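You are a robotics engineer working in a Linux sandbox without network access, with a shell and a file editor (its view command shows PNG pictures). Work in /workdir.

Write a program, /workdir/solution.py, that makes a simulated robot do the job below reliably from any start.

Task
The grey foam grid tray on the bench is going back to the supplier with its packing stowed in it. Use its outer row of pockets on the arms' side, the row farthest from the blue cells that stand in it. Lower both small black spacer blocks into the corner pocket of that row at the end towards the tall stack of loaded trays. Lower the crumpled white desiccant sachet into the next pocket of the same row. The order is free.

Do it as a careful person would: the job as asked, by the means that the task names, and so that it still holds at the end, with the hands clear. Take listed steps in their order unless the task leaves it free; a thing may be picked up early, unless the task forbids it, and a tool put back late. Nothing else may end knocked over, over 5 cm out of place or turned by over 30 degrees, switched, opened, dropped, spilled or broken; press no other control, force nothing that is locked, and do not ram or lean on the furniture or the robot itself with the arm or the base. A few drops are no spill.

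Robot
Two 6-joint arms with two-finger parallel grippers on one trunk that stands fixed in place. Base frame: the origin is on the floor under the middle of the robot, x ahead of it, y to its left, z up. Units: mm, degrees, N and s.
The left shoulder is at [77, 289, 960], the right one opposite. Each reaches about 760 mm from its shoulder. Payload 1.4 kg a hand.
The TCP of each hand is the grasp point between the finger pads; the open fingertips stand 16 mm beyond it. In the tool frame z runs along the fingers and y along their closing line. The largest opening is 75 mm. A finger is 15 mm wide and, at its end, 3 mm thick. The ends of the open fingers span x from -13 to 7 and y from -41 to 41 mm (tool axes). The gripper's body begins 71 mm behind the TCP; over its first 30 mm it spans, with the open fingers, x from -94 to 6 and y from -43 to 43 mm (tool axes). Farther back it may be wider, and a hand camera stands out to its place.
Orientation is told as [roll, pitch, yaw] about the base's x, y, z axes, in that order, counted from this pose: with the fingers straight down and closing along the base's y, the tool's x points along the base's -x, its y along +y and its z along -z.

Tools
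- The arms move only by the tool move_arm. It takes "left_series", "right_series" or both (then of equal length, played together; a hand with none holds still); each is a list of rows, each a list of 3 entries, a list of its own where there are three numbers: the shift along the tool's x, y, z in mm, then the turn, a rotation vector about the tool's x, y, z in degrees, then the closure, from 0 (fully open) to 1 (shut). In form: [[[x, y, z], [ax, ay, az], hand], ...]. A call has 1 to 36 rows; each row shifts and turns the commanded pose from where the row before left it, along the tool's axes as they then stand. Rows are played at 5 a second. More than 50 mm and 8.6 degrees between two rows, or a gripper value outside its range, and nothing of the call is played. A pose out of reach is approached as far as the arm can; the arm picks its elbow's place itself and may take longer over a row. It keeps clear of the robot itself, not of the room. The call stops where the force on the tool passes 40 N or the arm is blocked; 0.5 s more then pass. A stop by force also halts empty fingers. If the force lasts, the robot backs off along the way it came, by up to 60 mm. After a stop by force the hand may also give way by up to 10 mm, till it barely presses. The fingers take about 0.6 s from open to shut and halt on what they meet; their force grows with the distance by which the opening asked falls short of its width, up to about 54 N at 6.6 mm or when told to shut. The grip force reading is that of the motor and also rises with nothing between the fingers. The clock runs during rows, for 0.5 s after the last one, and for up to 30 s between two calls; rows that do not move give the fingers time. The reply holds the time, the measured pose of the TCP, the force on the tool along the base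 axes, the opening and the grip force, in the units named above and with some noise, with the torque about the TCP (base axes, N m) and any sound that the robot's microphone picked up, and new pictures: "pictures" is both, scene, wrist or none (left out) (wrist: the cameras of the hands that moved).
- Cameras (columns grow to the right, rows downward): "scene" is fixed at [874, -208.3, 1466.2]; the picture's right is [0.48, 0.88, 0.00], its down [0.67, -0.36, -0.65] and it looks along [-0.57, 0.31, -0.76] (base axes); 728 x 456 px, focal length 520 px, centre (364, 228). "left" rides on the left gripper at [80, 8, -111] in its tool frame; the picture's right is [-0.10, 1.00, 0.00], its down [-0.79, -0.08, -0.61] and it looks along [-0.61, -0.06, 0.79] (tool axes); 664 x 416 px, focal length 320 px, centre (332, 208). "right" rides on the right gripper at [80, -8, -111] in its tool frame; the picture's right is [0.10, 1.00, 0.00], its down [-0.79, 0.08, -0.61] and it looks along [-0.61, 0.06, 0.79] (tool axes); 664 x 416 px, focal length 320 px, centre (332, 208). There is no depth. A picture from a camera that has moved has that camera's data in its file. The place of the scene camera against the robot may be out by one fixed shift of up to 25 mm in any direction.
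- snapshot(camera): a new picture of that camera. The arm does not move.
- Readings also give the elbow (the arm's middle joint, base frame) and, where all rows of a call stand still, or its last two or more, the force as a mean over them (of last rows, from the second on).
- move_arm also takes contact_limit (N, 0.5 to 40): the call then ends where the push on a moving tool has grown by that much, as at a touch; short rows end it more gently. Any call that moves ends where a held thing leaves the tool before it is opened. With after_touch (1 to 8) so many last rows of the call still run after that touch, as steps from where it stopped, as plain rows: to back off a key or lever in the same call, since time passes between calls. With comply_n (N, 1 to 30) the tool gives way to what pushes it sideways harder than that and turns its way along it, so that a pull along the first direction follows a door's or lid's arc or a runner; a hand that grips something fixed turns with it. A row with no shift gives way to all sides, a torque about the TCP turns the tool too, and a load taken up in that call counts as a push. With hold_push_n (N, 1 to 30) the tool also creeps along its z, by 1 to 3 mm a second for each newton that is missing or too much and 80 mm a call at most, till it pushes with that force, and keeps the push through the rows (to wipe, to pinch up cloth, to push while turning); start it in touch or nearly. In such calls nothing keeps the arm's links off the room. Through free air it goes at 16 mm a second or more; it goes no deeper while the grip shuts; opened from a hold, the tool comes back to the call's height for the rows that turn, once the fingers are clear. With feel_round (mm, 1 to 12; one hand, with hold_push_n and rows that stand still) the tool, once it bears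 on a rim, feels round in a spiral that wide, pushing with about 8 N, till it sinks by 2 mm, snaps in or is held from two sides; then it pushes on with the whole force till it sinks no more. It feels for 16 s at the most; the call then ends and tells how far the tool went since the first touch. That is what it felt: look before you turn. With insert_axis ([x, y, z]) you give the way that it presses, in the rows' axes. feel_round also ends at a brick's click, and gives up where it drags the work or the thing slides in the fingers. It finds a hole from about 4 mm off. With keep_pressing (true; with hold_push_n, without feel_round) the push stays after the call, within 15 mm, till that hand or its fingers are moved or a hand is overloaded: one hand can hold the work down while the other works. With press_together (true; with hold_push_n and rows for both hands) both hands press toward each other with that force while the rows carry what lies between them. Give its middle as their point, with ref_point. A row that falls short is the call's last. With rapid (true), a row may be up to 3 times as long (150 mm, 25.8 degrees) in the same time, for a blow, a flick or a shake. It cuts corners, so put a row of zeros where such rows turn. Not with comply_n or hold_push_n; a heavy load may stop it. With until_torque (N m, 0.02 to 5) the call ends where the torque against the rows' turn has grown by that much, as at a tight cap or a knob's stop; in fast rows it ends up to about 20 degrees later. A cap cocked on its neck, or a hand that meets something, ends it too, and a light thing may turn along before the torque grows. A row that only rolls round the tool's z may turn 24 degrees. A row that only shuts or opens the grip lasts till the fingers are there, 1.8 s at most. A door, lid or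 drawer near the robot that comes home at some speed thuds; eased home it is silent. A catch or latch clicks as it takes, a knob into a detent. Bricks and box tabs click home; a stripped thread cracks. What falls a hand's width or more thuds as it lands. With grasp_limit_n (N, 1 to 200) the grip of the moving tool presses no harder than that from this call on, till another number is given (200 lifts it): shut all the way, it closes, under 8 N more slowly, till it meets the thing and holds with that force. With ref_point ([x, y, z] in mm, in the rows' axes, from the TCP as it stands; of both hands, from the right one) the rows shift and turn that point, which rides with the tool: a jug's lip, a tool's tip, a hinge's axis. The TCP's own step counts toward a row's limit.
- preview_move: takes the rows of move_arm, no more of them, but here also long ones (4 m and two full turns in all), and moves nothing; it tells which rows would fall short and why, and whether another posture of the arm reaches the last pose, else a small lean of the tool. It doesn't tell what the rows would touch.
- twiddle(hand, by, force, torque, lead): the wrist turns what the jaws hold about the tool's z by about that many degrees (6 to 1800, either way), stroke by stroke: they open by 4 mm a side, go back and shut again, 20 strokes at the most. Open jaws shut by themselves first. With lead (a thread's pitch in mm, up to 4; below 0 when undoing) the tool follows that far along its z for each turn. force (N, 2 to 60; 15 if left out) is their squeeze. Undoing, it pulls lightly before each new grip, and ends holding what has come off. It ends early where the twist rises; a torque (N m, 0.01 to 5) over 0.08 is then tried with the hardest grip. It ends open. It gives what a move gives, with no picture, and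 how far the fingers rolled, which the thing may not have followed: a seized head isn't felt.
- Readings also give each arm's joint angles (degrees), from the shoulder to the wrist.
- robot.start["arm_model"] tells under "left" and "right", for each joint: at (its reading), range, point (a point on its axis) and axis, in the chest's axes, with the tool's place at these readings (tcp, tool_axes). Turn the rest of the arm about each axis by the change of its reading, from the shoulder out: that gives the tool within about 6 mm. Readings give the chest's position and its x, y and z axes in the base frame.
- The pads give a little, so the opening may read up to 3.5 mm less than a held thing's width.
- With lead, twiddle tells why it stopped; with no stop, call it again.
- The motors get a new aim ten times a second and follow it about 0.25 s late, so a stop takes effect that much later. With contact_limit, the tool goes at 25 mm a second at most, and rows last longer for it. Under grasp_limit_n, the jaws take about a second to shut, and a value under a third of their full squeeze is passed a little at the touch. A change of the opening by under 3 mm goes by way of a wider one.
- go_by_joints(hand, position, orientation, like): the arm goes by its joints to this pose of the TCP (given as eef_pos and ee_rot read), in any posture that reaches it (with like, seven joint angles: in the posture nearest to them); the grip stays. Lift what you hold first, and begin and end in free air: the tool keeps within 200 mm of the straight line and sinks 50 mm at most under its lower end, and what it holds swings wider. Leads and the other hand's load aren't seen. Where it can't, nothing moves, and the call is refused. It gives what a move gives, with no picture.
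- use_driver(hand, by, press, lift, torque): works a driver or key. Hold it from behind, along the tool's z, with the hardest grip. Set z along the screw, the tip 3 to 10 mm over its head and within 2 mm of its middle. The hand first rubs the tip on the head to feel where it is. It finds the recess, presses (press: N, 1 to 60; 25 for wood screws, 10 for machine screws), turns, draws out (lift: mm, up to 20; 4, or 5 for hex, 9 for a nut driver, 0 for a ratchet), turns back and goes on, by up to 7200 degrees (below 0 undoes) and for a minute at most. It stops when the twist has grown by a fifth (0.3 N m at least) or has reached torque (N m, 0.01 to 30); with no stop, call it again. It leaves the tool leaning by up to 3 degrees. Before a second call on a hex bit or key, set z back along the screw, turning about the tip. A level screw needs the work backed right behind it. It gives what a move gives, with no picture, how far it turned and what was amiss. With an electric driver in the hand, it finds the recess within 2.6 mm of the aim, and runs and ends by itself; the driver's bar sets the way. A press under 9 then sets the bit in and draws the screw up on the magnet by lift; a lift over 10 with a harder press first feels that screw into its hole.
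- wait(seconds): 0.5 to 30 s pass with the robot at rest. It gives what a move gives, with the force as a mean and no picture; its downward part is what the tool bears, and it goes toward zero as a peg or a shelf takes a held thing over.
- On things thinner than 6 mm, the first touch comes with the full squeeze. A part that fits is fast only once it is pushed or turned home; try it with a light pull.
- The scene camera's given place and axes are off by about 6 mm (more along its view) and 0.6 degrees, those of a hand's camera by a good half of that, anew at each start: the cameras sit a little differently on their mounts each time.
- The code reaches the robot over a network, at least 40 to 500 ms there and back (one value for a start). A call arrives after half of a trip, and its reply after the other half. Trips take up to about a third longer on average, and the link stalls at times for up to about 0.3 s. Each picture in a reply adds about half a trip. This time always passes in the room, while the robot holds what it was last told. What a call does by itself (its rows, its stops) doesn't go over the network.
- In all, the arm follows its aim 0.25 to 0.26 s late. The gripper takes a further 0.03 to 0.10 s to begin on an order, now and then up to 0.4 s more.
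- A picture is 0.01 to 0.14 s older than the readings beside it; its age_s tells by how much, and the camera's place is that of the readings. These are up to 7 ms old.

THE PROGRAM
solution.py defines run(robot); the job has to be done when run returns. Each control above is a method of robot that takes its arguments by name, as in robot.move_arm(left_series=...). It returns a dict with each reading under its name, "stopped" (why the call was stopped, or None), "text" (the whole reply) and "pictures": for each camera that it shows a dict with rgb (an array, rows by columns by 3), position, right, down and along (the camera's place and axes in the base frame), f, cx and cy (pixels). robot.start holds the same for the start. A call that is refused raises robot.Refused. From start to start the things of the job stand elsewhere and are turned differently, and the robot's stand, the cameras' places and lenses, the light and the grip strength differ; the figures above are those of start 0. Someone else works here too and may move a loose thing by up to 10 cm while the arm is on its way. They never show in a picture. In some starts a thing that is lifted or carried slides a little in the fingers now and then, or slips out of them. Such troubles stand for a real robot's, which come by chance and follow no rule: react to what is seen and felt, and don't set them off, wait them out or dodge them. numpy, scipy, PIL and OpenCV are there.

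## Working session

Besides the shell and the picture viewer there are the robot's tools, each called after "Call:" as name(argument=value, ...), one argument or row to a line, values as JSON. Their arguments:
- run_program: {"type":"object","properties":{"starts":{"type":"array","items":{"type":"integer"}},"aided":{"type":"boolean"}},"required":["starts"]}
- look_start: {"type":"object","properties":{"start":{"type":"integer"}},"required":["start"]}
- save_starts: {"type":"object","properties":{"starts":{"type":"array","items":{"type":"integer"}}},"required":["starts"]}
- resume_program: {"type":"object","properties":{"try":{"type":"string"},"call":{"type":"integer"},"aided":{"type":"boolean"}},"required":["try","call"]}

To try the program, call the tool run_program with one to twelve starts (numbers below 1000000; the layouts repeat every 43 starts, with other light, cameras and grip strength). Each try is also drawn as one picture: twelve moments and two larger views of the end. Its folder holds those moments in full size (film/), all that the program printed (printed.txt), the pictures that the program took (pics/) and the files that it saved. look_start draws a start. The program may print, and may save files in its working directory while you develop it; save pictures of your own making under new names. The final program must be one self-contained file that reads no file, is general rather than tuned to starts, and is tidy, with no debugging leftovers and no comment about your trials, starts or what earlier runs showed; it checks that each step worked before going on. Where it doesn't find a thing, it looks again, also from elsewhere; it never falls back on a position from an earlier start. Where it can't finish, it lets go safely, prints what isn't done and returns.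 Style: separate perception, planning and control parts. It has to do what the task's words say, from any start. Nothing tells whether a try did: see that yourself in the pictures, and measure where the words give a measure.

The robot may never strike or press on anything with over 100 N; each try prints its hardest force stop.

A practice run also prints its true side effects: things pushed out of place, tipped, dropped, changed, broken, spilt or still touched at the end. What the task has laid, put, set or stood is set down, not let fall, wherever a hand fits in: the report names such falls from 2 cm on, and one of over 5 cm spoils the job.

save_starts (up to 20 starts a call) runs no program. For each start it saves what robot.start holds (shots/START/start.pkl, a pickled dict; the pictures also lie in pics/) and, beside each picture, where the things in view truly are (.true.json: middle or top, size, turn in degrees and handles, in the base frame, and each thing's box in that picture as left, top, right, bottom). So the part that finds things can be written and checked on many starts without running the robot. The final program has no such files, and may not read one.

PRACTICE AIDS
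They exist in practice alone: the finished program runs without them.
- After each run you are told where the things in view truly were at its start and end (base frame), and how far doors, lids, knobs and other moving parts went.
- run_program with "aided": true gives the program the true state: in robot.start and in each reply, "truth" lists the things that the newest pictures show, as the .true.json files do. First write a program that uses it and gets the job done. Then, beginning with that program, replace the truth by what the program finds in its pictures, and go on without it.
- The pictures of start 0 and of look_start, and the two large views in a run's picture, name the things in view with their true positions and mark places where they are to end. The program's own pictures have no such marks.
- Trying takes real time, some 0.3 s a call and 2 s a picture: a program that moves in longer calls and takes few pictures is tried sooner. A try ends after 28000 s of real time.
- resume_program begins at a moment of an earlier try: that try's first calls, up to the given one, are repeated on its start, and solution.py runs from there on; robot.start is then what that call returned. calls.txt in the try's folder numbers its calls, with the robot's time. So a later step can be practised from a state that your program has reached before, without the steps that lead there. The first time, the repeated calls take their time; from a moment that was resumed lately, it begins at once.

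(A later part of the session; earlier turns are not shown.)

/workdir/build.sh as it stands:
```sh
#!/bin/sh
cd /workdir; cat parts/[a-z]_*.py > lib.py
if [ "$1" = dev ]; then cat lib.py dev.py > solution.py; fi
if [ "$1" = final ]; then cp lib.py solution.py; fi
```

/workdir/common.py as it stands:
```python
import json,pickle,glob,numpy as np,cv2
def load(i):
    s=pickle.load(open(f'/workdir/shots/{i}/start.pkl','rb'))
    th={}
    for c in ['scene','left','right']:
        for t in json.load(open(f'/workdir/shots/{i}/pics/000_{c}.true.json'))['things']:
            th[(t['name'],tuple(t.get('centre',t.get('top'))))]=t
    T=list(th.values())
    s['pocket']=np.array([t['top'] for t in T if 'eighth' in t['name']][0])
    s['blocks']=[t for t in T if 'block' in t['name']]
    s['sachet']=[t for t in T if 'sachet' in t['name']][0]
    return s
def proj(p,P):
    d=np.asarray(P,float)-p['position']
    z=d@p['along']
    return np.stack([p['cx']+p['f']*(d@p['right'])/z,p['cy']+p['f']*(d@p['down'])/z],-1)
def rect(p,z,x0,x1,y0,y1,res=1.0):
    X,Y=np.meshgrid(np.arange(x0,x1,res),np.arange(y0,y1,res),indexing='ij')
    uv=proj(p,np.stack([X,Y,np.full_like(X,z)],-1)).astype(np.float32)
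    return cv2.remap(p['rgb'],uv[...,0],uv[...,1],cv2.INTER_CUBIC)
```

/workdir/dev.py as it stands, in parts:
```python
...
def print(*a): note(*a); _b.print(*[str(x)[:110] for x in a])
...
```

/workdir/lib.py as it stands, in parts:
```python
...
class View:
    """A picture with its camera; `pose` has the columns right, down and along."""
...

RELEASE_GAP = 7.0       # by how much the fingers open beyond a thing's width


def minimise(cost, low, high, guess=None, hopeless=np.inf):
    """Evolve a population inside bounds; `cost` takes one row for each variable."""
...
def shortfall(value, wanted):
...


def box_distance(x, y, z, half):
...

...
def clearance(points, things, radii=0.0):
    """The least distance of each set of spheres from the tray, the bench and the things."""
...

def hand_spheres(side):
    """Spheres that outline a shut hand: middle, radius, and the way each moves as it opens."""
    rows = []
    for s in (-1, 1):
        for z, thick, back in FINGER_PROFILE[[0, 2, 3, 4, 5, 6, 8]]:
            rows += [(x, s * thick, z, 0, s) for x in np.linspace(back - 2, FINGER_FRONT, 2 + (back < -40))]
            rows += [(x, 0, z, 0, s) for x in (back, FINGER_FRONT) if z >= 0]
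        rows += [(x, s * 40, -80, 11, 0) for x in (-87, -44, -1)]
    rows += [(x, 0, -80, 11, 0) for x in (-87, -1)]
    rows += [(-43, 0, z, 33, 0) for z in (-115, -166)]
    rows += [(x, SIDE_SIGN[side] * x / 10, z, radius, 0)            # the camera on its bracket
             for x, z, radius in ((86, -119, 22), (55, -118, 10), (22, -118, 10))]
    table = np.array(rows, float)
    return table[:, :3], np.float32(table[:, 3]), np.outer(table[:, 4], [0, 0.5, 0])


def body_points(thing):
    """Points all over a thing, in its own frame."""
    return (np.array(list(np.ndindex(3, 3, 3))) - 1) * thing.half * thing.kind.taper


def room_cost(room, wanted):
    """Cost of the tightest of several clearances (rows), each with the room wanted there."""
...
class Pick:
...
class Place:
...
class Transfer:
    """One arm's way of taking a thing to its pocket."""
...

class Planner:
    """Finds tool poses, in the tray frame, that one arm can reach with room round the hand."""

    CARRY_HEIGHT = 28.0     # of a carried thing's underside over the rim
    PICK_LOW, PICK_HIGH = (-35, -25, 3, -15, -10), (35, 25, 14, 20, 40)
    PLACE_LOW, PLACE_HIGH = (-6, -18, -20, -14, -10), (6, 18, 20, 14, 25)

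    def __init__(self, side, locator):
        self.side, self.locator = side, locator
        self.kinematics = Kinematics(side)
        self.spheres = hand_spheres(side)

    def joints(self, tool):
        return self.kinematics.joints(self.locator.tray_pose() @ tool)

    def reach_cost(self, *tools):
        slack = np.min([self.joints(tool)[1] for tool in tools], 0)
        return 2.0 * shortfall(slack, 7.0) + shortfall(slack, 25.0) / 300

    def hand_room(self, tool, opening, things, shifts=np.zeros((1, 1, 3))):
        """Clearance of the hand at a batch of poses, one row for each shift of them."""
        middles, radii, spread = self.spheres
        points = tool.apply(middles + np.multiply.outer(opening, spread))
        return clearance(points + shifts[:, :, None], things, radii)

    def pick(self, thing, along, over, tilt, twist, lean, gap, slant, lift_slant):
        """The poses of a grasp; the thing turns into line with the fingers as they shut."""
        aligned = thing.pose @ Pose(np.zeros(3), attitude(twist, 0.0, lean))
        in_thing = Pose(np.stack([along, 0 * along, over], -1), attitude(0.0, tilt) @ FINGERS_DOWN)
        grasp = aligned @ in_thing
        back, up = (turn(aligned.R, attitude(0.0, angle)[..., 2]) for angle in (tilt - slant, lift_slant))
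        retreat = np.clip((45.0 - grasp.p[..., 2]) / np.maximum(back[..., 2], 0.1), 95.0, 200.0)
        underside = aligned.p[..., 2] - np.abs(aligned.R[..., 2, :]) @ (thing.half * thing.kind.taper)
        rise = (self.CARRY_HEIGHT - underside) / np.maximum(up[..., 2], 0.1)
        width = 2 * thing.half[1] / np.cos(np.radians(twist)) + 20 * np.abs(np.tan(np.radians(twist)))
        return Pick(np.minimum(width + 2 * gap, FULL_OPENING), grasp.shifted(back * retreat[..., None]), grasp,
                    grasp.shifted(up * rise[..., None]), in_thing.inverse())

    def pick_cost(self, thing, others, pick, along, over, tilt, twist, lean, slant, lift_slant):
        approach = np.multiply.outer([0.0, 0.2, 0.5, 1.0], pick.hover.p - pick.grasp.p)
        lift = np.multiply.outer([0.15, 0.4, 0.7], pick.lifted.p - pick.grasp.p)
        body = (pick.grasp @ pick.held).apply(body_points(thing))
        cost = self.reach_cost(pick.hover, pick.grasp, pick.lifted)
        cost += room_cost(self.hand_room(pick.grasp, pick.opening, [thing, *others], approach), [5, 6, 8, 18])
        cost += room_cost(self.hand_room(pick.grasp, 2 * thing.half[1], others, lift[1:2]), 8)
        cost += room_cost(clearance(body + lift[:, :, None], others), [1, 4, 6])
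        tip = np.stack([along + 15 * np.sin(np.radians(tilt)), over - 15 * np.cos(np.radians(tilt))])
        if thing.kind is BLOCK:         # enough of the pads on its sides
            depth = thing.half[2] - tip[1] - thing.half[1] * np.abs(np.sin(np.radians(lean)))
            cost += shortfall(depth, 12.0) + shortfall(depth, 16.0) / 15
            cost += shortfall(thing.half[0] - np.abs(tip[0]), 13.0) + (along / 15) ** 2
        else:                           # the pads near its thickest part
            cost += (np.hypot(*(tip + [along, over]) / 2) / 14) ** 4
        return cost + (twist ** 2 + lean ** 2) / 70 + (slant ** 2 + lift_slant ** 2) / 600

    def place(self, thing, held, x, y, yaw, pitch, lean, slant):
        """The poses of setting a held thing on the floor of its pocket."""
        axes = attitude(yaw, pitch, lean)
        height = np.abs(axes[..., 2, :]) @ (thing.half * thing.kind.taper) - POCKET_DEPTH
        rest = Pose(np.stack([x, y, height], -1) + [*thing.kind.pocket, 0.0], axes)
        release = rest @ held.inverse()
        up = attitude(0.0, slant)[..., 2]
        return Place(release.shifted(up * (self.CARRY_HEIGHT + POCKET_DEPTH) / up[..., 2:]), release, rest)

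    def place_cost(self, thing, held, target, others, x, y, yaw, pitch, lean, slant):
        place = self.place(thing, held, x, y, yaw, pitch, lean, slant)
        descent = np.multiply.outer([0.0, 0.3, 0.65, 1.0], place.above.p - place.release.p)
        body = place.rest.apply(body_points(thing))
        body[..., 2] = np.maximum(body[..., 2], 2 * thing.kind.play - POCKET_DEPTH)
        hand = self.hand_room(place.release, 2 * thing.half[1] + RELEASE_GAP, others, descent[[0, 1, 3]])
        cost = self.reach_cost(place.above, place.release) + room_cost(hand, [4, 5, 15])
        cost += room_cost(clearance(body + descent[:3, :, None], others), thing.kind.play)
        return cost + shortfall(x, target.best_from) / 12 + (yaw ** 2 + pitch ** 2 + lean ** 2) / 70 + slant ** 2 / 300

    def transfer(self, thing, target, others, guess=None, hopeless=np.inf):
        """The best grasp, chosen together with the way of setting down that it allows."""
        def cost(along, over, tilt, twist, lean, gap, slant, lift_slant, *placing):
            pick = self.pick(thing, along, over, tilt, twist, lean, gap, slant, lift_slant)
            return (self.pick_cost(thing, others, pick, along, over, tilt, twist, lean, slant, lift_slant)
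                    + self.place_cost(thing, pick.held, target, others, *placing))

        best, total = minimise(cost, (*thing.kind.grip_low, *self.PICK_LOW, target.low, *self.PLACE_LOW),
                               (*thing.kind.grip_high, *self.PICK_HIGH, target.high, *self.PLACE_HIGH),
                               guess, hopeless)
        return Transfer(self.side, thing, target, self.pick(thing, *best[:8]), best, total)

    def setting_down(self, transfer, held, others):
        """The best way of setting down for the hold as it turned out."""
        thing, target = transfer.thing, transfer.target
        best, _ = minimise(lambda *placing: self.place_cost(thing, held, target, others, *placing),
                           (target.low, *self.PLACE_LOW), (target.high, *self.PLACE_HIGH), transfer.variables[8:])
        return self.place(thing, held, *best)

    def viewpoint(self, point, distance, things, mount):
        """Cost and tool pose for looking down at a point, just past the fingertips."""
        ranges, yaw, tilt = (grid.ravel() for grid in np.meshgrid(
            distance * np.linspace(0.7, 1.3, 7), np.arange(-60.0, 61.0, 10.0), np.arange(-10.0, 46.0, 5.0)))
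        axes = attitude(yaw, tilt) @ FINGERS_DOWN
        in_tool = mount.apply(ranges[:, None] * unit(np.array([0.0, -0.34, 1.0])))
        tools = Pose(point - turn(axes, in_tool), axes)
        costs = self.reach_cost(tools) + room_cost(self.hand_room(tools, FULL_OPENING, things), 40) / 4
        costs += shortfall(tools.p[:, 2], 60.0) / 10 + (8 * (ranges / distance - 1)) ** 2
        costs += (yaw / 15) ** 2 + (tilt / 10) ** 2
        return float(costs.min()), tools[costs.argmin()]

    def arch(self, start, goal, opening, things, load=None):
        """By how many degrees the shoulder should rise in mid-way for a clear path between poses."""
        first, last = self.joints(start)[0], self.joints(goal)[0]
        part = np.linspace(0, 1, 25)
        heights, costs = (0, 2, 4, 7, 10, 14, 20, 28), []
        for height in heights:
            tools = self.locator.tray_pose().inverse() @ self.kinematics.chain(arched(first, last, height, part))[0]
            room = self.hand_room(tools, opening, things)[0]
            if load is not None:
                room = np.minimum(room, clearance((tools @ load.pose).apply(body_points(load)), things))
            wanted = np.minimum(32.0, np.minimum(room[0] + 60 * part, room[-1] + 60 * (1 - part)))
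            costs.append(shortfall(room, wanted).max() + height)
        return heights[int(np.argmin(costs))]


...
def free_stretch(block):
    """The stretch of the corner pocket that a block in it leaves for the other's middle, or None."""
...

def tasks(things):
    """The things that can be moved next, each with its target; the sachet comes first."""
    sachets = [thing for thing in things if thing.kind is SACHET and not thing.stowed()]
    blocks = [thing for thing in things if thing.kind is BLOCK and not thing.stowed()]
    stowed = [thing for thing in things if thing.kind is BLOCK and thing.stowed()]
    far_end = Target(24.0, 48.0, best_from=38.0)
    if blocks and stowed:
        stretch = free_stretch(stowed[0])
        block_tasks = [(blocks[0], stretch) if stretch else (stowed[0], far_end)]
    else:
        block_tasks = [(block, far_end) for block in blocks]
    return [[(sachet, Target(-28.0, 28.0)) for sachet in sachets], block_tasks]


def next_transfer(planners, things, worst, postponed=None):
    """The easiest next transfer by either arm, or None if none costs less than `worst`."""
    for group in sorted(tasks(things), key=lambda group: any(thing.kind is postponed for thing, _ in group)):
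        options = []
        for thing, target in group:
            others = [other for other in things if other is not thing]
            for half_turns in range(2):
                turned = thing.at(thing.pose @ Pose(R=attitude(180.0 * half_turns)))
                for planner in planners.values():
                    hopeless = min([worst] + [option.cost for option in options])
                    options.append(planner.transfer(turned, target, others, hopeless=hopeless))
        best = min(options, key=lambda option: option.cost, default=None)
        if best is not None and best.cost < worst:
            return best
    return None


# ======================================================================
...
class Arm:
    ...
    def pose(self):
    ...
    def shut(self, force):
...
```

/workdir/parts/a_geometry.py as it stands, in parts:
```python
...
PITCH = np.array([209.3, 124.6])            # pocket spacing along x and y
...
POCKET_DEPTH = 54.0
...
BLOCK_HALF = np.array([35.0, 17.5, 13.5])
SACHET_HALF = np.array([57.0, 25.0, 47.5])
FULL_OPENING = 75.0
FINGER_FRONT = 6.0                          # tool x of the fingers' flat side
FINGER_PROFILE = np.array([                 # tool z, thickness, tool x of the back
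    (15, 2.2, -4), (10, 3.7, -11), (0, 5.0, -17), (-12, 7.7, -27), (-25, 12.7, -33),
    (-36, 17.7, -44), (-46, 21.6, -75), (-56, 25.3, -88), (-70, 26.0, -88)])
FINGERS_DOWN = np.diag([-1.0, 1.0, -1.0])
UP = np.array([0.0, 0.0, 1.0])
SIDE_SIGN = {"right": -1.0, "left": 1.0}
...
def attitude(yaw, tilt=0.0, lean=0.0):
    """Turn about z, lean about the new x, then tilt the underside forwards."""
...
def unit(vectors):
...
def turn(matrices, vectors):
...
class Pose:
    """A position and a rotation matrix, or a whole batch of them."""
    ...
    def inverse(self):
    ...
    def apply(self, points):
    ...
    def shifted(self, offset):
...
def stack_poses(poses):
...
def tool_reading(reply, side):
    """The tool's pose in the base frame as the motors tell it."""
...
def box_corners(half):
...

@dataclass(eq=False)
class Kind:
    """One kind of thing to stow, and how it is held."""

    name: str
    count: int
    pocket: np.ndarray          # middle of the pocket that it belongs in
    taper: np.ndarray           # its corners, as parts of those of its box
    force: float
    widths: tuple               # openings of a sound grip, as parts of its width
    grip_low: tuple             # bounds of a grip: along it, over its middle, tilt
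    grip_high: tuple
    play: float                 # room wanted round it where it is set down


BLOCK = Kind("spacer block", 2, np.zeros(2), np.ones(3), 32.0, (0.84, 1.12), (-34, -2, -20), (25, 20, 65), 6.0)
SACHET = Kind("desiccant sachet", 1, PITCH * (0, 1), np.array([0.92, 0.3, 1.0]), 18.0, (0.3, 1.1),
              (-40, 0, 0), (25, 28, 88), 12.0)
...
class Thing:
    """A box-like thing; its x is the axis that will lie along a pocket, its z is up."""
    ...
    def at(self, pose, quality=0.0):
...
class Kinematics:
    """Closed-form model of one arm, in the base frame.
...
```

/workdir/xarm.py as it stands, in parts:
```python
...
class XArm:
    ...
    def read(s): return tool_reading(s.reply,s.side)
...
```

```bash
cd /workdir; cat > sh3.py <<'E'
import cv2,sys,numpy as np
ims=[cv2.imread(f'shots/{i}/pics/000_scene.png') for i in sys.argv[1:]]
for im,i in zip(ims,sys.argv[1:]): cv2.putText(im,i,(5,30),0,1,(0,255,255),2)
cv2.imwrite('v/a.png',np.vstack([np.hstack(ims[i:i+2]) for i in range(0,len(ims),2)]))
E
python sh3.py 13 1 11 20; cut -c1-200 runs/011_start5/log.txt | head -40; grep -n "STOP\|PLAN\|Setback" runs/011_start7/log.txt | cut -c1-260 | head -20
```

```text
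   travel r to  arch () miss [-0.2  1.5  1.8] op 74.9 t 3.2
   travel l to  arch () miss [1.5 1.5 1.1] op 74.9 t 6.2
   travel r to  arch () miss [-0.5 -1.  -1.6] op 74.9 t 9.6
TRAY 4 [600.3  12.6 798. ]
   fix r True [ 5.7 -2.5 -2.1 -0.4 -1.7 -0.8]
   fix l True [-2.5 -4.   0.7 -1.7 -2.   3.2]
   fix r True [ 2.8  1.6 -4.  -0.3  0.2  0.1]
   travel r to [-173.2 -198.3  195.4] arch (0,) miss [-0.3  0.7 -2.6] op 74.9 t 13.0
   fix r True [ 3.3  1.6 -0.9  0.1 -0.6  0.1]
   look 0 right
   found ['desicc [159.  -66.5  28.5] yaw 0 up 1.0 half [25.  47.5] q 0.94'] 0.0s
   found ['spacer [  53.7 -155.9  -84.1] yaw -1 up 1.0 half [17.5 13.5] q 0.96', 'spacer [ -38.5 -148.2  -84.1] yaw 39 up 1.0 half [17.5 13.5] q 0.96'] 1.5s
PLAN ('right', 'desicc [159.  -66.5  28.5] yaw 0 up 1.0 half [25.  47.5] q 0.00', 27.6) [-16.  15.  68.  19. -18.  12.  20.  40. -12.  -1.   0.   2.  -1.  -3.] 0.4s
   travel r to [ 69.  -72.2 103.7] arch (0,) miss [-0.8 -0.7 -0. ] op 74.9 t 19.5
   fix r True [ 5.7  2.4  8.9 -0.2 -0.6 -0. ]
   look 1 right
   refind desicc [177.  -72.5  25. ] yaw 90 up 0.0 half [25.  47.5] q 0.62 moved [18.  -6.  -3.5]
Setback: the desiccant sachet is not where it was
PLAN ('right', 'spacer [ -38.5 -148.2  -84.1] yaw 39 up 1.0 half [17.5 13.5] q 0.00', 9.0) [-28.  10.  49.  -0.  -0.  11.   3.  -3.  37.   4.  -0. -12.   8.  12.] 1.1s
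   travel r to [-153.1 -242.7   47. ] arch (0,) miss [ 0.8 -0.5  2. ] op 74.9 t 24.0
   fix r False [0. 0. 0. 0. 0. 0.]
   look 2 right
   refind spacer [ -46.6 -156.7  -86.1] yaw 40 up 1.0 half [17.5 13.5] q 0.88 moved [-8.1 -8.5 -2. ]
   slide r to [-156.  -247.2   45. ] miss [ 0.  -0.4  0.7  0.1 -0.1 -0.1] lag [-2.   1.  -2.1] F [-0.5  0.4 -1.5] op 52.9 t 27.7
   slide r to [ -91.7 -194.   -42.3] miss [ 1.6  0.4 -0.8 -0.3 -0.1 -0.1] lag [-1.2 -0.4  0.2] F [-3.5 -1.1  0.1] op 52.9 t 41.5
   fix r False [0. 0. 0. 0. 0. 0.]
   look 3 right
   close spacer [ -44.6 -152.4  -87.1] yaw 40 up 1.0 half [17.5 13.5] q 0.87 moved [ 2.1  4.2 -0.9]
   slide r to [ -81.7 -183.1  -54. ] miss [ 1.9  0.4  0.5 -0.2 -0.1  0. ] lag [ 1.  -0.2  3.7] F [-4.1 -1.7  1.4] op 52.9 t 45.4
   slide r to [ -65.7 -169.9  -75.7] miss [ 0.  -0.9  0.4  0.1 -0.2 -0.1] lag [-2.9 -1.9  2.5] F [-2.4 -1.7  2.4] op 52.9 t 48.8
   shut 34.2 28.3
   slide r to [ -63.4 -168.4   52.4] miss [-0.3  0.7 -0.2  0.4 -0.4 -0. ] lag [ -6.8  -2.2 -14.5] F [-0.1  0.1 -3. ] op 34.2 t 58.5
   place [ 37.    4.4 -32.4] [ 7.2 10.4  1.9]
   travel r to [-7.8 -0.2 65.3] arch (2,) miss [-3.4 -2.1 -6.4] op 34.2 t 61.8
   fix r True [-1.7 -1.4 -4.3 -0.4  0.7  0.2]
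   look 4 right
   in hand [0. 0. 0. 0. 0. 0.] q 0.00
   place [ 37.2   4.9 -32.4] [ 7.1 10.4  2.3]
   slide r to [-4.4  2.1 65.9] miss [-0.6 -0.6 -4.1 -0.   0.3 -0.2] lag [ -4.2  -4.  -16.6] F [ 9.5  5.6 -0.1] op 34.2 t 64.1
   slide r to [ 12.5   2.1 -16.1] miss [ 5.4  3.8  9.9  0.8 -1.5  0. ] lag [ 8.1 10.  25.1] F [-11.6  -6.    4.3] op 34.2 t 74.9
21:PLAN ('right', 'desicc [159.  -66.5  28.5] yaw 0 up 1.0 half [25.  47.5] q 0.00', 4.7) [-10.  16.  53.   0.   0.  12.  15.  -0.  -5.  -0.   1.   2.  -1.   4.] 0.5s
50:PLAN ('left', 'spacer [-153.5 -156.   -84.3] yaw 8 up 1.0 half [17.5 13.5] q 0.00', 1.5) [-6. 12. 32. -1. -0. 11. -3.  3. 38. -1. -1. -5. -0.  6.] 1.4s
56:      STOP left hand out of reach, approached as far as the arm can F [-0.9, -0.1, 1.4] op 57.0 at [-219.8 -168.3   23.8]
57:Setback: left hand out of reach, approached as far as the arm can
59:PLAN ('left', 'spacer [-153.8 -159.5  -82.2] yaw 9 up 1.0 half [17.5 13.5] q 0.00', 1.5) [-6. 12. 33. -1. -0. 11.  0.  2. 38. -0. -1. -5.  0.  5.] 1.4s
65:      STOP left hand out of reach, approached as far as the arm can F [-0.4, 0.1, 1.3] op 57.0 at [-225.8 -167.6   20.4]
66:Setback: left hand out of reach, approached as far as the arm can
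68:PLAN ('left', 'spacer [-158.5 -157.7  -82.6] yaw 8 up 1.0 half [17.5 13.5] q 0.00', 1.5) [-6. 12. 32. -0. -0. 10.  2.  1. 38. -0. -1. -5. -0.  6.] 1.5s
74:      STOP left hand out of reach, approached as far as the arm can F [-0.1, -0.2, 1.5] op 56.0 at [-218.1 -167.8   16.9]
75:Setback: left hand out of reach, approached as far as the arm can
77:PLAN ('left', 'spacer [-158.1 -157.8  -82.5] yaw 8 up 1.0 half [17.5 13.5] q 0.00', 1.5) [-6. 12. 32. -0. -0. 11. -1.  0. 38. -0. -1. -4.  0.  6.] 1.5s
83:      STOP left hand out of reach, approached as far as the arm can F [-1.4, -0.5, 1.1] op 57.0 at [-225.9 -167.8   19.2]
84:Setback: left hand out of reach, approached as far as the arm can
86:PLAN ('left', 'spacer [-160.2 -158.6  -82.3] yaw 8 up 1.0 half [17.5 13.5] q 0.00', 1.5) [-5. 12. 32. -0. -0. 10.  2.  3. 38. -0. -1. -5. -0.  6.] 1.4s
92:      STOP left hand out of reach, approached as far as the arm can F [-1.3, 1.5, 1.6] op 56.0 at [-218.5 -168.1   14.4]
93:Setback: left hand out of reach, approached as far as the arm can
95:PLAN ('left', 'spacer [-160.1 -157.6  -82.5] yaw 8 up 1.0 half [17.5 13.5] q 0.00', 1.5) [-6. 12. 33.  0.  0. 11. -0.  2. 38. -0. -1. -5. -0.  5.] 1.3s
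101:      STOP left hand out of reach, approached as far as the arm can F [-0.8, 1.9, 0.6] op 58.0 at [-227.8 -164.5   15.1]
102:Setback: left hand out of reach, approached as far as the arm can
104:PLAN ('left', 'spacer [-162.  -158.5  -82.5] yaw 8 up 1.0 half [17.5 13.5] q 0.00', 1.5) [-6. 12. 32. -0. -0. 12. -0.  1. 38. -1. -1. -5. -0.  7.] 1.3s
```

View /workdir/v/a.png

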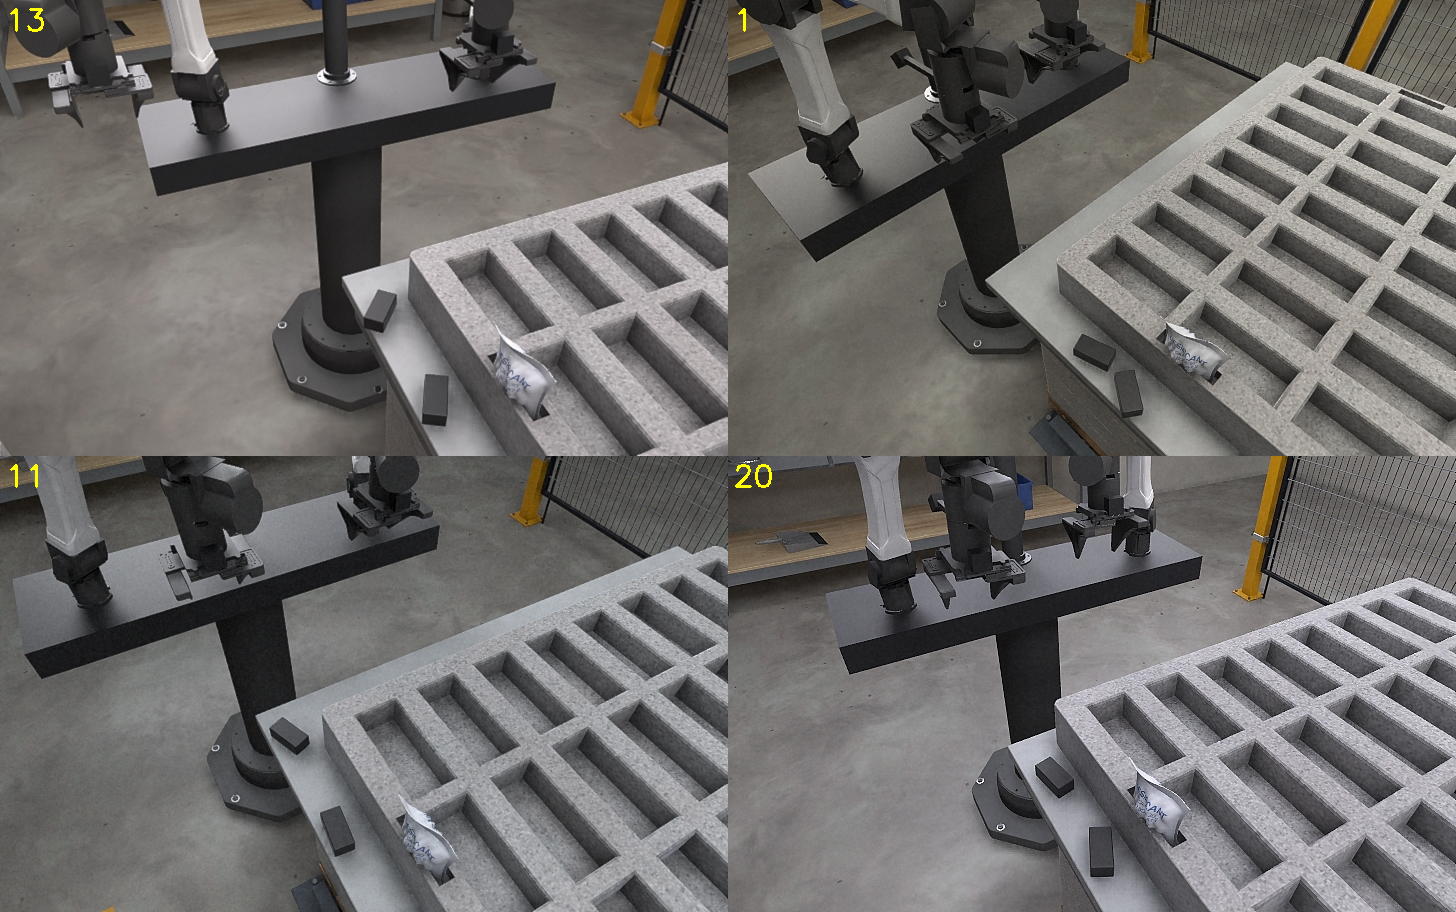

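```bash
cd /workdir; cp -r parts parts_old4; python - <<'E'
s=open('parts/f_planning.py').read()
a=s.index('def hand_spheres'); b=s.index('def body_points')
s=s[:a]+'''def hand_spheres(mount):
    """Spheres that outline a shut hand: middle, radius, and the way each moves as it opens."""
    rows = []
    for s in (-1, 1):
        for z in np.linspace(FINGER_PROFILE[0, 0], FINGER_PROFILE[-1, 0], 9):
            thick, back = (np.interp(-z, -FINGER_PROFILE[:, 0], FINGER_PROFILE[:, k]) for k in (1, 2))
            across = np.linspace(back - 2, FINGER_FRONT, 2 + int((FINGER_FRONT - back) / 14))
            rows += [(x, s * thick, z, 0, s) for x in across]
            rows += [(x, 0, z, 0, s) for x, lowest in ((back, -10), (FINGER_FRONT, -30)) if z > lowest]
        rows += [(x, s * 38, -81, 11, 0) for x in np.linspace(-86, -2, 6)]
    rows += [(x, y, -81, 11, 0) for x in (-86, -2) for y in (-19, 0, 19)]
    rows += [(-43, 0, z, 33, 0) for z in (-115, -166)]
    camera = mount.apply([0.0, 0.0, -11.0])
    rows += [(*camera, 13, 0)] + [(*corner, 2, 0) for corner in camera + box_corners(9.5) @ mount.R.T]
    rows += [(part * camera[0], part * camera[1], -120, 8, 0) for part in (0.15, 0.35, 0.55, 0.75)]
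    table = np.array(rows, float)
    return table[:, :3], np.float32(table[:, 3]), np.outer(table[:, 4], [0, 0.5, 0])


'''+s[b:]
a=s.index('@dataclass\nclass Target'); b=s.index('@dataclass\nclass Pick')
s=s[:a]+'''@dataclass
class Target:
    """The stretch along x in which a thing's middle may end; better from `best_from` on."""

    low: float
    high: float
    y: float = 0.0
    floor: float = -POCKET_DEPTH
    best_from: float = -np.inf


NEXT_POCKET = Target(-28.0, 28.0, y=PITCH[1])
FAR_END = Target(24.0, 48.0, best_from=38.0)        # of the corner pocket, to leave room for the second block
SIDE_RIM = Target(-70.0, 30.0, y=-65.0, floor=0.0)  # where a block is set down for a better grip


'''+s[b:]
a=s.index('class Planner'); b=s.index('    def arch(')
s=s[:a]+'''class Planner:
    """Finds tool poses, in the tray frame, that one arm can reach with room round the hand."""

    CARRY_HEIGHT = 28.0     # of a carried thing's underside over the rim
    LOOKOUT = 80.0 * UP     # from the hover to where the camera has a good view of the tray
    PICK_LOW, PICK_HIGH = (-35, -25, 3, -15, -10), (35, 25, 14, 20, 40)
    PLACE_LOW, PLACE_HIGH = (-6, -18, -26, -14, -10), (6, 18, 26, 14, 25)

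    def __init__(self, side, locator, mount):
        self.side, self.locator, self.mount = side, locator, mount
        self.kinematics = Kinematics(side)
        self.spheres = hand_spheres(mount)

    def joints(self, tool):
        return self.kinematics.joints(self.locator.tray_pose() @ tool)

    def reach_cost(self, *tools):
        """Cost of coming near the end of the arm's range or, with the camera, near the robot's beam."""
        tools = self.locator.tray_pose() @ stack_poses(tools)
        camera = np.moveaxis((tools @ self.mount).p - BEAM_CENTRE, -1, 0)
        slack = np.minimum(self.kinematics.joints(tools)[1], box_distance(*camera, BEAM_HALF) - 35.0).min(0)
        return 2.0 * shortfall(slack, 7.0) + shortfall(slack, 25.0) / 300

    def hand_room(self, tool, opening, things, shifts=np.zeros((1, 1, 3))):
        """Clearance of the hand at a batch of poses, one row for each shift of them."""
        middles, radii, spread = self.spheres
        points = tool.apply(middles + np.multiply.outer(opening, spread))
        return clearance(points + shifts[:, :, None], things, radii)

    def pick(self, thing, along, over, tilt, twist, lean, gap, slant, lift_slant):
        """The poses of a grasp; the thing turns into line with the fingers as they shut."""
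        aligned = thing.pose @ Pose(np.zeros(3), attitude(twist, 0.0, lean))
        in_thing = Pose(np.stack([along, 0 * along, over], -1), attitude(0.0, tilt) @ FINGERS_DOWN)
        grasp = aligned @ in_thing
        back, up = (turn(aligned.R, attitude(0.0, angle)[..., 2]) for angle in (tilt - slant, lift_slant))
        retreat = np.clip((45.0 - grasp.p[..., 2]) / np.maximum(back[..., 2], 0.1), 95.0, 170.0)
        underside = aligned.p[..., 2] - np.abs(aligned.R[..., 2, :]) @ (thing.half * thing.kind.taper)
        rise = (self.CARRY_HEIGHT - underside) / np.maximum(up[..., 2], 0.1)
        width = 2 * thing.half[1] / np.cos(np.radians(twist)) + 20 * np.abs(np.tan(np.radians(twist)))
        return Pick(np.minimum(width + 2 * gap, FULL_OPENING), grasp.shifted(back * retreat[..., None]), grasp,
                    grasp.shifted(up * rise[..., None]), in_thing.inverse())

    def pick_cost(self, thing, others, pick, along, over, tilt, twist, lean, slant, lift_slant):
        approach = np.multiply.outer([0.0, 0.14, 0.32, 0.6, 1.0], pick.hover.p - pick.grasp.p)
        lift = np.multiply.outer([0.15, 0.4, 0.7], pick.lifted.p - pick.grasp.p)
        body = (pick.grasp @ pick.held).apply(body_points(thing))
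        cost = self.reach_cost(pick.hover.shifted(self.LOOKOUT), pick.hover, pick.grasp, pick.lifted)
        cost += room_cost(self.hand_room(pick.grasp, pick.opening, [thing, *others], approach), [5, 6, 7, 9, 16])
        cost += room_cost(self.hand_room(pick.grasp, 2 * thing.half[1], others, lift[:2]), [5, 7])
        cost += room_cost(clearance(body + lift[:, :, None], others), [1, 4, 6])
        seen = ((pick.hover @ self.mount).inverse() @ thing.pose).p
        cost += shortfall(0.46, seen[..., 1] / seen[..., 2]) * 300
        tip = np.stack([along + 15 * np.sin(np.radians(tilt)), over - 15 * np.cos(np.radians(tilt))])
        if thing.kind is BLOCK:         # enough of the pads on its sides
            depth = thing.half[2] - tip[1] - thing.half[1] * np.abs(np.sin(np.radians(lean)))
            overlap = thing.half[0] - np.abs(tip[0]) - thing.half[1] * np.abs(np.tan(np.radians(twist)))
            cost += shortfall(depth, 12.0) + shortfall(depth, 16.0) / 15
            cost += shortfall(overlap, 18.0) + shortfall(overlap, 26.0) / 30 + (along / 20) ** 2
        else:                           # the pads near its thickest part
            cost += (np.hypot(*(tip + [along, over]) / 2) / 14) ** 4
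        return cost + (twist ** 2 + lean ** 2) / 70 + (slant ** 2 + lift_slant ** 2) / 600

    def place(self, thing, held, target, x, y, yaw, pitch, lean, slant):
        """The poses of setting a held thing down at its target."""
        axes = attitude(yaw, pitch, lean)
        height = np.abs(axes[..., 2, :]) @ (thing.half * thing.kind.taper)
        rest = Pose(np.stack([x, target.y + y, target.floor + height], -1), axes)
        release = rest @ held.inverse()
        up = attitude(0.0, slant)[..., 2]
        return Place(release.shifted(up * (self.CARRY_HEIGHT - target.floor) / up[..., 2:]), release, rest)

    def place_cost(self, thing, held, target, others, x, y, yaw, pitch, lean, slant):
        place = self.place(thing, held, target, x, y, yaw, pitch, lean, slant)
        descent = np.multiply.outer([0.0, 0.3, 0.65, 1.0], place.above.p - place.release.p)
        body = place.rest.apply(body_points(thing))
        body[..., 2] = np.maximum(body[..., 2], target.floor + 2 * thing.kind.play)
        hand = self.hand_room(place.release, 2 * thing.half[1] + RELEASE_GAP, others, descent[[0, 1, 3]])
        cost = self.reach_cost(place.above, place.release) + room_cost(hand, [4, 5, 15])
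        cost += room_cost(clearance(body + descent[:3, :, None], others), thing.kind.play)
        cost += shortfall(x, target.best_from) / 12 + y ** 2 / 20
        return cost + (yaw ** 2 + pitch ** 2 + lean ** 2) / 70 + slant ** 2 / 300

    def transfer(self, thing, target, others, hopeless):
        """The best grasp, chosen together with the way of setting down that it allows."""
        def cost(along, over, tilt, twist, lean, gap, slant, lift_slant, *placing):
            pick = self.pick(thing, along, over, tilt, twist, lean, gap, slant, lift_slant)
            return (self.pick_cost(thing, others, pick, along, over, tilt, twist, lean, slant, lift_slant)
                    + self.place_cost(thing, pick.held, target, others, *placing))

        best, total = minimise(cost, (*thing.kind.grip_low, *self.PICK_LOW, target.low, *self.PLACE_LOW),
                               (*thing.kind.grip_high, *self.PICK_HIGH, target.high, *self.PLACE_HIGH),
                               hopeless=hopeless)
        return Transfer(self.side, thing, target, self.pick(thing, *best[:8]), best, total)

    def setting_down(self, transfer, held, others):
        """The best way of setting down for the hold as it turned out."""
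        thing, target = transfer.thing, transfer.target
        best, _ = minimise(lambda *placing: self.place_cost(thing, held, target, others, *placing),
                           (target.low, *self.PLACE_LOW), (target.high, *self.PLACE_HIGH), transfer.variables[8:])
        return self.place(thing, held, target, *best)

    def viewpoint(self, point, distance, things):
        """Cost and tool pose for looking down at a point, just past the fingertips."""
        ranges, yaw, tilt = (grid.ravel() for grid in np.meshgrid(
            distance * np.geomspace(0.7, 2.0, 10), np.arange(-60.0, 61.0, 10.0), np.arange(-10.0, 61.0, 5.0)))
        axes = attitude(yaw, tilt) @ FINGERS_DOWN
        in_tool = self.mount.apply(ranges[:, None] * unit(np.array([0.0, -0.34, 1.0])))
        tools = Pose(point - turn(axes, in_tool), axes)
        costs = 5 * self.reach_cost(tools) + room_cost(self.hand_room(tools, FULL_OPENING, things), 40) / 4
        costs += shortfall(tools.p[:, 2], 60.0) / 10 + (8 * np.log(ranges / distance)) ** 2
        costs += (yaw / 15) ** 2 + (tilt / 10) ** 2
        return float(costs.min()), tools[costs.argmin()]

'''+s[b:]
a=s.index('def tasks(')
s=s[:a]+'''def tasks(things):
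    """The things that can be moved next, each with a target and a handicap; the sachet comes first."""
    found = [(thing, NEXT_POCKET, 0.0) for thing in things if thing.kind is SACHET and not thing.stowed()]
    later = 45.0 if found else 0.0
    blocks = [thing for thing in things if thing.kind is BLOCK and not thing.stowed()]
    stowed = [thing for thing in things if thing.kind is BLOCK and thing.stowed()]
    target = free_stretch(stowed[0]) if stowed else FAR_END
    if blocks and target is None:
        blocks, target = stowed, FAR_END
    found += [(block, target, later) for block in blocks]
    return found + [(block, SIDE_RIM, later + 9.0) for block in blocks if block.pose.p[2] < 0]


def next_transfer(planners, things, failures):
    """The easiest next transfer by either arm, or None; what has failed before counts as harder."""
    best, least = None, np.inf
    for thing, target, handicap in tasks(things):
        others = [other for other in things if other is not thing]
        for planner in planners.values():
            extra = handicap + 8.0 * sum(
                (failed.side, failed.target.floor) == (planner.side, target.floor)
                and np.linalg.norm(failed.thing.pose.p - thing.pose.p) < 25 for failed in failures)
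            for half_turn in (0.0, 180.0):
                limit = min(least - extra, WORST_PLAN)
                turned = thing.at(thing.pose @ Pose(R=attitude(half_turn)))
                if limit > 0 and turned.pose.R[0, 0] > -0.75:
                    option = planner.transfer(turned, target, others, limit)
                    if option.cost < limit:
                        best, least = option, option.cost + extra
    return best
'''
s=s.replace('''RELEASE_GAP = 7.0       # by how much the fingers open beyond a thing's width
''','''RELEASE_GAP = 7.0       # by how much the fingers open beyond a thing's width
WORST_PLAN = 80.0       # the cost from which a plan is not worth trying
''')
open('parts/f_planning.py','w').write(s)
s=open('parts/a_geometry.py').read()
s=s.replace('''FINGERS_DOWN = np''','''BEAM_CENTRE = np.array([50.0, 0.0, 812.0])  # the beam that carries the arms, in the base frame
BEAM_HALF = np.array([122.0, 450.0, 48.0])
FINGERS_DOWN = np''')
open('parts/a_geometry.py','w').write(s)
E
./build.sh dev
cat > t_plan3.py <<'E'
from lib import *
from common import load
import sys,time
np.set_printoptions(suppress=True,linewidth=200,precision=0)
class L:
    def __init__(s,p): s.p=p
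    def tray_pose(s): return Pose([*s.p[:2],798])
def setup(i):
    s=load(i);P=np.r_[s['pocket'][:2],798]+[3,0,0]
    B=[Thing(BLOCK,Pose(np.array(b['centre'])-P+[0,0,.5],attitude(b['yaw']+90)),BLOCK_HALF) for b in sorted(s['blocks'],key=lambda b:b['centre'][0])]
    S=Thing(SACHET,Pose([159,-66.5,28.5]),SACHET_HALF)
    PL={h:Planner(h,L(P),tool_reading(s,h).inverse()@View(s['pictures'][h]).stated) for h in SIDE_SIGN}
    return P,[S]+B,PL
if __name__=='__main__':
  for i in (map(int,sys.argv[2:]) if sys.argv[2:] else range(int(sys.argv[1]),43,2)):
    P,things,PL=setup(i); out='%2d %s'%(i,P[:2]); t0=time.time(); det=''
    for n in range(6):
        t=next_transfer(PL,things,[])
        if t is None: break
        k=min(things,key=lambda x:np.linalg.norm(x.pose.p-t.thing.pose.p))
        x,y,yaw=t.variables[8:11]
        tag='S' if k.kind is SACHET else 'rim' if t.target is SIDE_RIM else 'far' if t.target is FAR_END else 'near'
        out+=' | %s %s %.0f'%(tag,t.side[0],t.cost)
        if t.cost>11: det+='\n        %s %s %s'%(tag,k.pose.p[:2],t.variables.round()+0)
        k.pose=Pose([x,t.target.y+y,t.target.floor+k.half[2]],attitude(yaw))
    print(out,'OK' if all(k.stowed() for k in things) else 'STUCK','%.0fs'%(time.time()-t0),det,flush=True)
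E
export OMP_NUM_THREADS=1; (python t_plan3.py 0 > v/p0.txt 2>&1 & python t_plan3.py 1 > v/p1.txt 2>&1; wait); cat v/p0.txt v/p1.txt
```

```text
 0 [486.  35.] | S r 5 | far r 2 | near r 3 OK 5s 
 2 [519.  13.] | S r 5 | far r 7 | near r 12 OK 4s 
        near [   4. -121.] [  7.  12.   8.   3.  15.   5.  -3.   1. -43.  -1.   2.  10.  -1.   1.]
 4 [436. 114.] | S l 5 | far l 1 | near r 2 OK 5s 
 6 [536. 174.] | S l 5 | far l 3 | near l 9 OK 7s 
 8 [486. 217.] | S l 4 | far l 1 | near l 3 OK 3s 
10 [486.  64.] | S l 5 | far r 3 | near r 3 OK 6s 
12 [486. 159.] | S l 5 | far l 2 | near l 7 OK 6s 
14 [486. 136.] | S l 5 | far l 2 | near l 5 OK 4s 
16 [536.  76.] | S l 5 | far r 6 | near r 19 OK 6s 
        near [  99. -179.] [-13.  11.  43. -27.  -7.  13. -14.   1. -43.   2.  -2. -10.   5.  -3.]
18 [486. 123.] | S l 5 | far l 1 | near r 3 OK 5s 
20 [567. -37.] | S r 5 | far r 5 | near r 24 OK 3s 
        near [ 123. -132.] [ -3.  11.  35.  18.  14.   3.  -1.   8. -40.  -3.   0.  -9.  -5.   4.]
22 [535.  13.] | S r 5 | far r 4 | near r 4 OK 4s 
24 [456.  63.] | S l 5 | far l 1 | near r 2 OK 4s 
26 [595. -37.] | S r 6 | far r 5 | near r 4 OK 3s 
28 [534.  63.] | S l 5 | far l 5 | near r 8 OK 4s 
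30 [553.  13.] | S r 5 | far l 4 | near r 4 OK 3s 
32 [486.  37.] | S l 5 | far r 2 | near r 3 OK 4s 
34 [556.  13.] | S r 5 | far r 7 | near r 5 OK 3s 
36 [486. 140.] | S l 5 | far l 4 | near r 9 OK 5s 
38 [536. 140.] | S l 5 | far l 2 | near r 7 OK 4s 
40 [536. 144.] | S l 5 | far l 4 | near r 7 OK 5s 
42 [486. 105.] | S l 5 | far r 5 | near r 4 OK 4s 
 1 [607. -37.] | S r 9 | far r 6 | near r 24 OK 3s 
        near [ 110. -146.] [ -8.  11.  42.  20.  12.   4.   4.  22. -42.   0.  -4. -10.   3.   1.]
 3 [581.  13.] | S r 8 | far l 9 | near r 8 OK 3s 
 5 [595.  13.] | S r 13 | far r 8 | near r 3 OK 3s 
        S [159. -66.] [-23.  17.  65.   0.   5.  13.  -7.   0.  -7.   0.   0.   3.  -2.   3.]
 7 [511.  13.] | S r 5 | far l 2 | near r 2 OK 3s 
 9 [587.  13.] | S r 9 | far r 8 | near r 5 OK 4s 
11 [609.  63.] | S r 28 | far l 5 | near r 9 OK 3s 
        S [159. -66.] [-23.  11.  88.   9. -19.  13.  13.   2.  -6.   0.   4.  -7.   8.  12.]
13 [621.  13.] | S r 23 | rim r 1 | far l 8 | near r 23 OK 8s 
        S [159. -66.] [-21.  10.  86.   9. -19.  14.   9.   1.  -3.  -1.   2.  -7.   0.   8.]
        near [  84. -141.] [-10.  11.  41.  23.  11.   6.   8.   5. -43.   0.   0.  -7.   0.   4.]
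15 [486. 135.] | S l 5 | far l 3 | near l 4 OK 4s 
17 [436. 121.] | S l 5 | far l 1 | near r 2 OK 4s 
19 [486. 162.] | S l 5 | far l 2 | near l 3 OK 6s 
21 [436. 125.] | S l 4 | far l 1 | near l 2 OK 5s 
23 [536. 100.] | S l 5 | far l 6 | near r 4 OK 4s 
25 [436. 239.] | S l 4 | far l 1 | near l 3 OK 4s 
27 [607. -37.] | S r 10 | far r 7 | near r 5 OK 3s 
29 [436. 108.] | S l 5 | far l 2 | near r 3 OK 4s 
31 [536. 144.] | S l 5 | far l 2 | near l 6 OK 5s 
33 [536.  51.] | S r 5 | far l 2 | near r 5 OK 4s 
35 [436. 101.] | S l 5 | far l 2 | near r 2 OK 4s 
37 [436. 104.] | S l 5 | far l 1 | near r 3 OK 5s 
39 [536. 146.] | S l 5 | far l 2 | near l 5 OK 5s 
41 [486. 174.] | S l 5 | far l 1 | near l 5 OK 4s 
```

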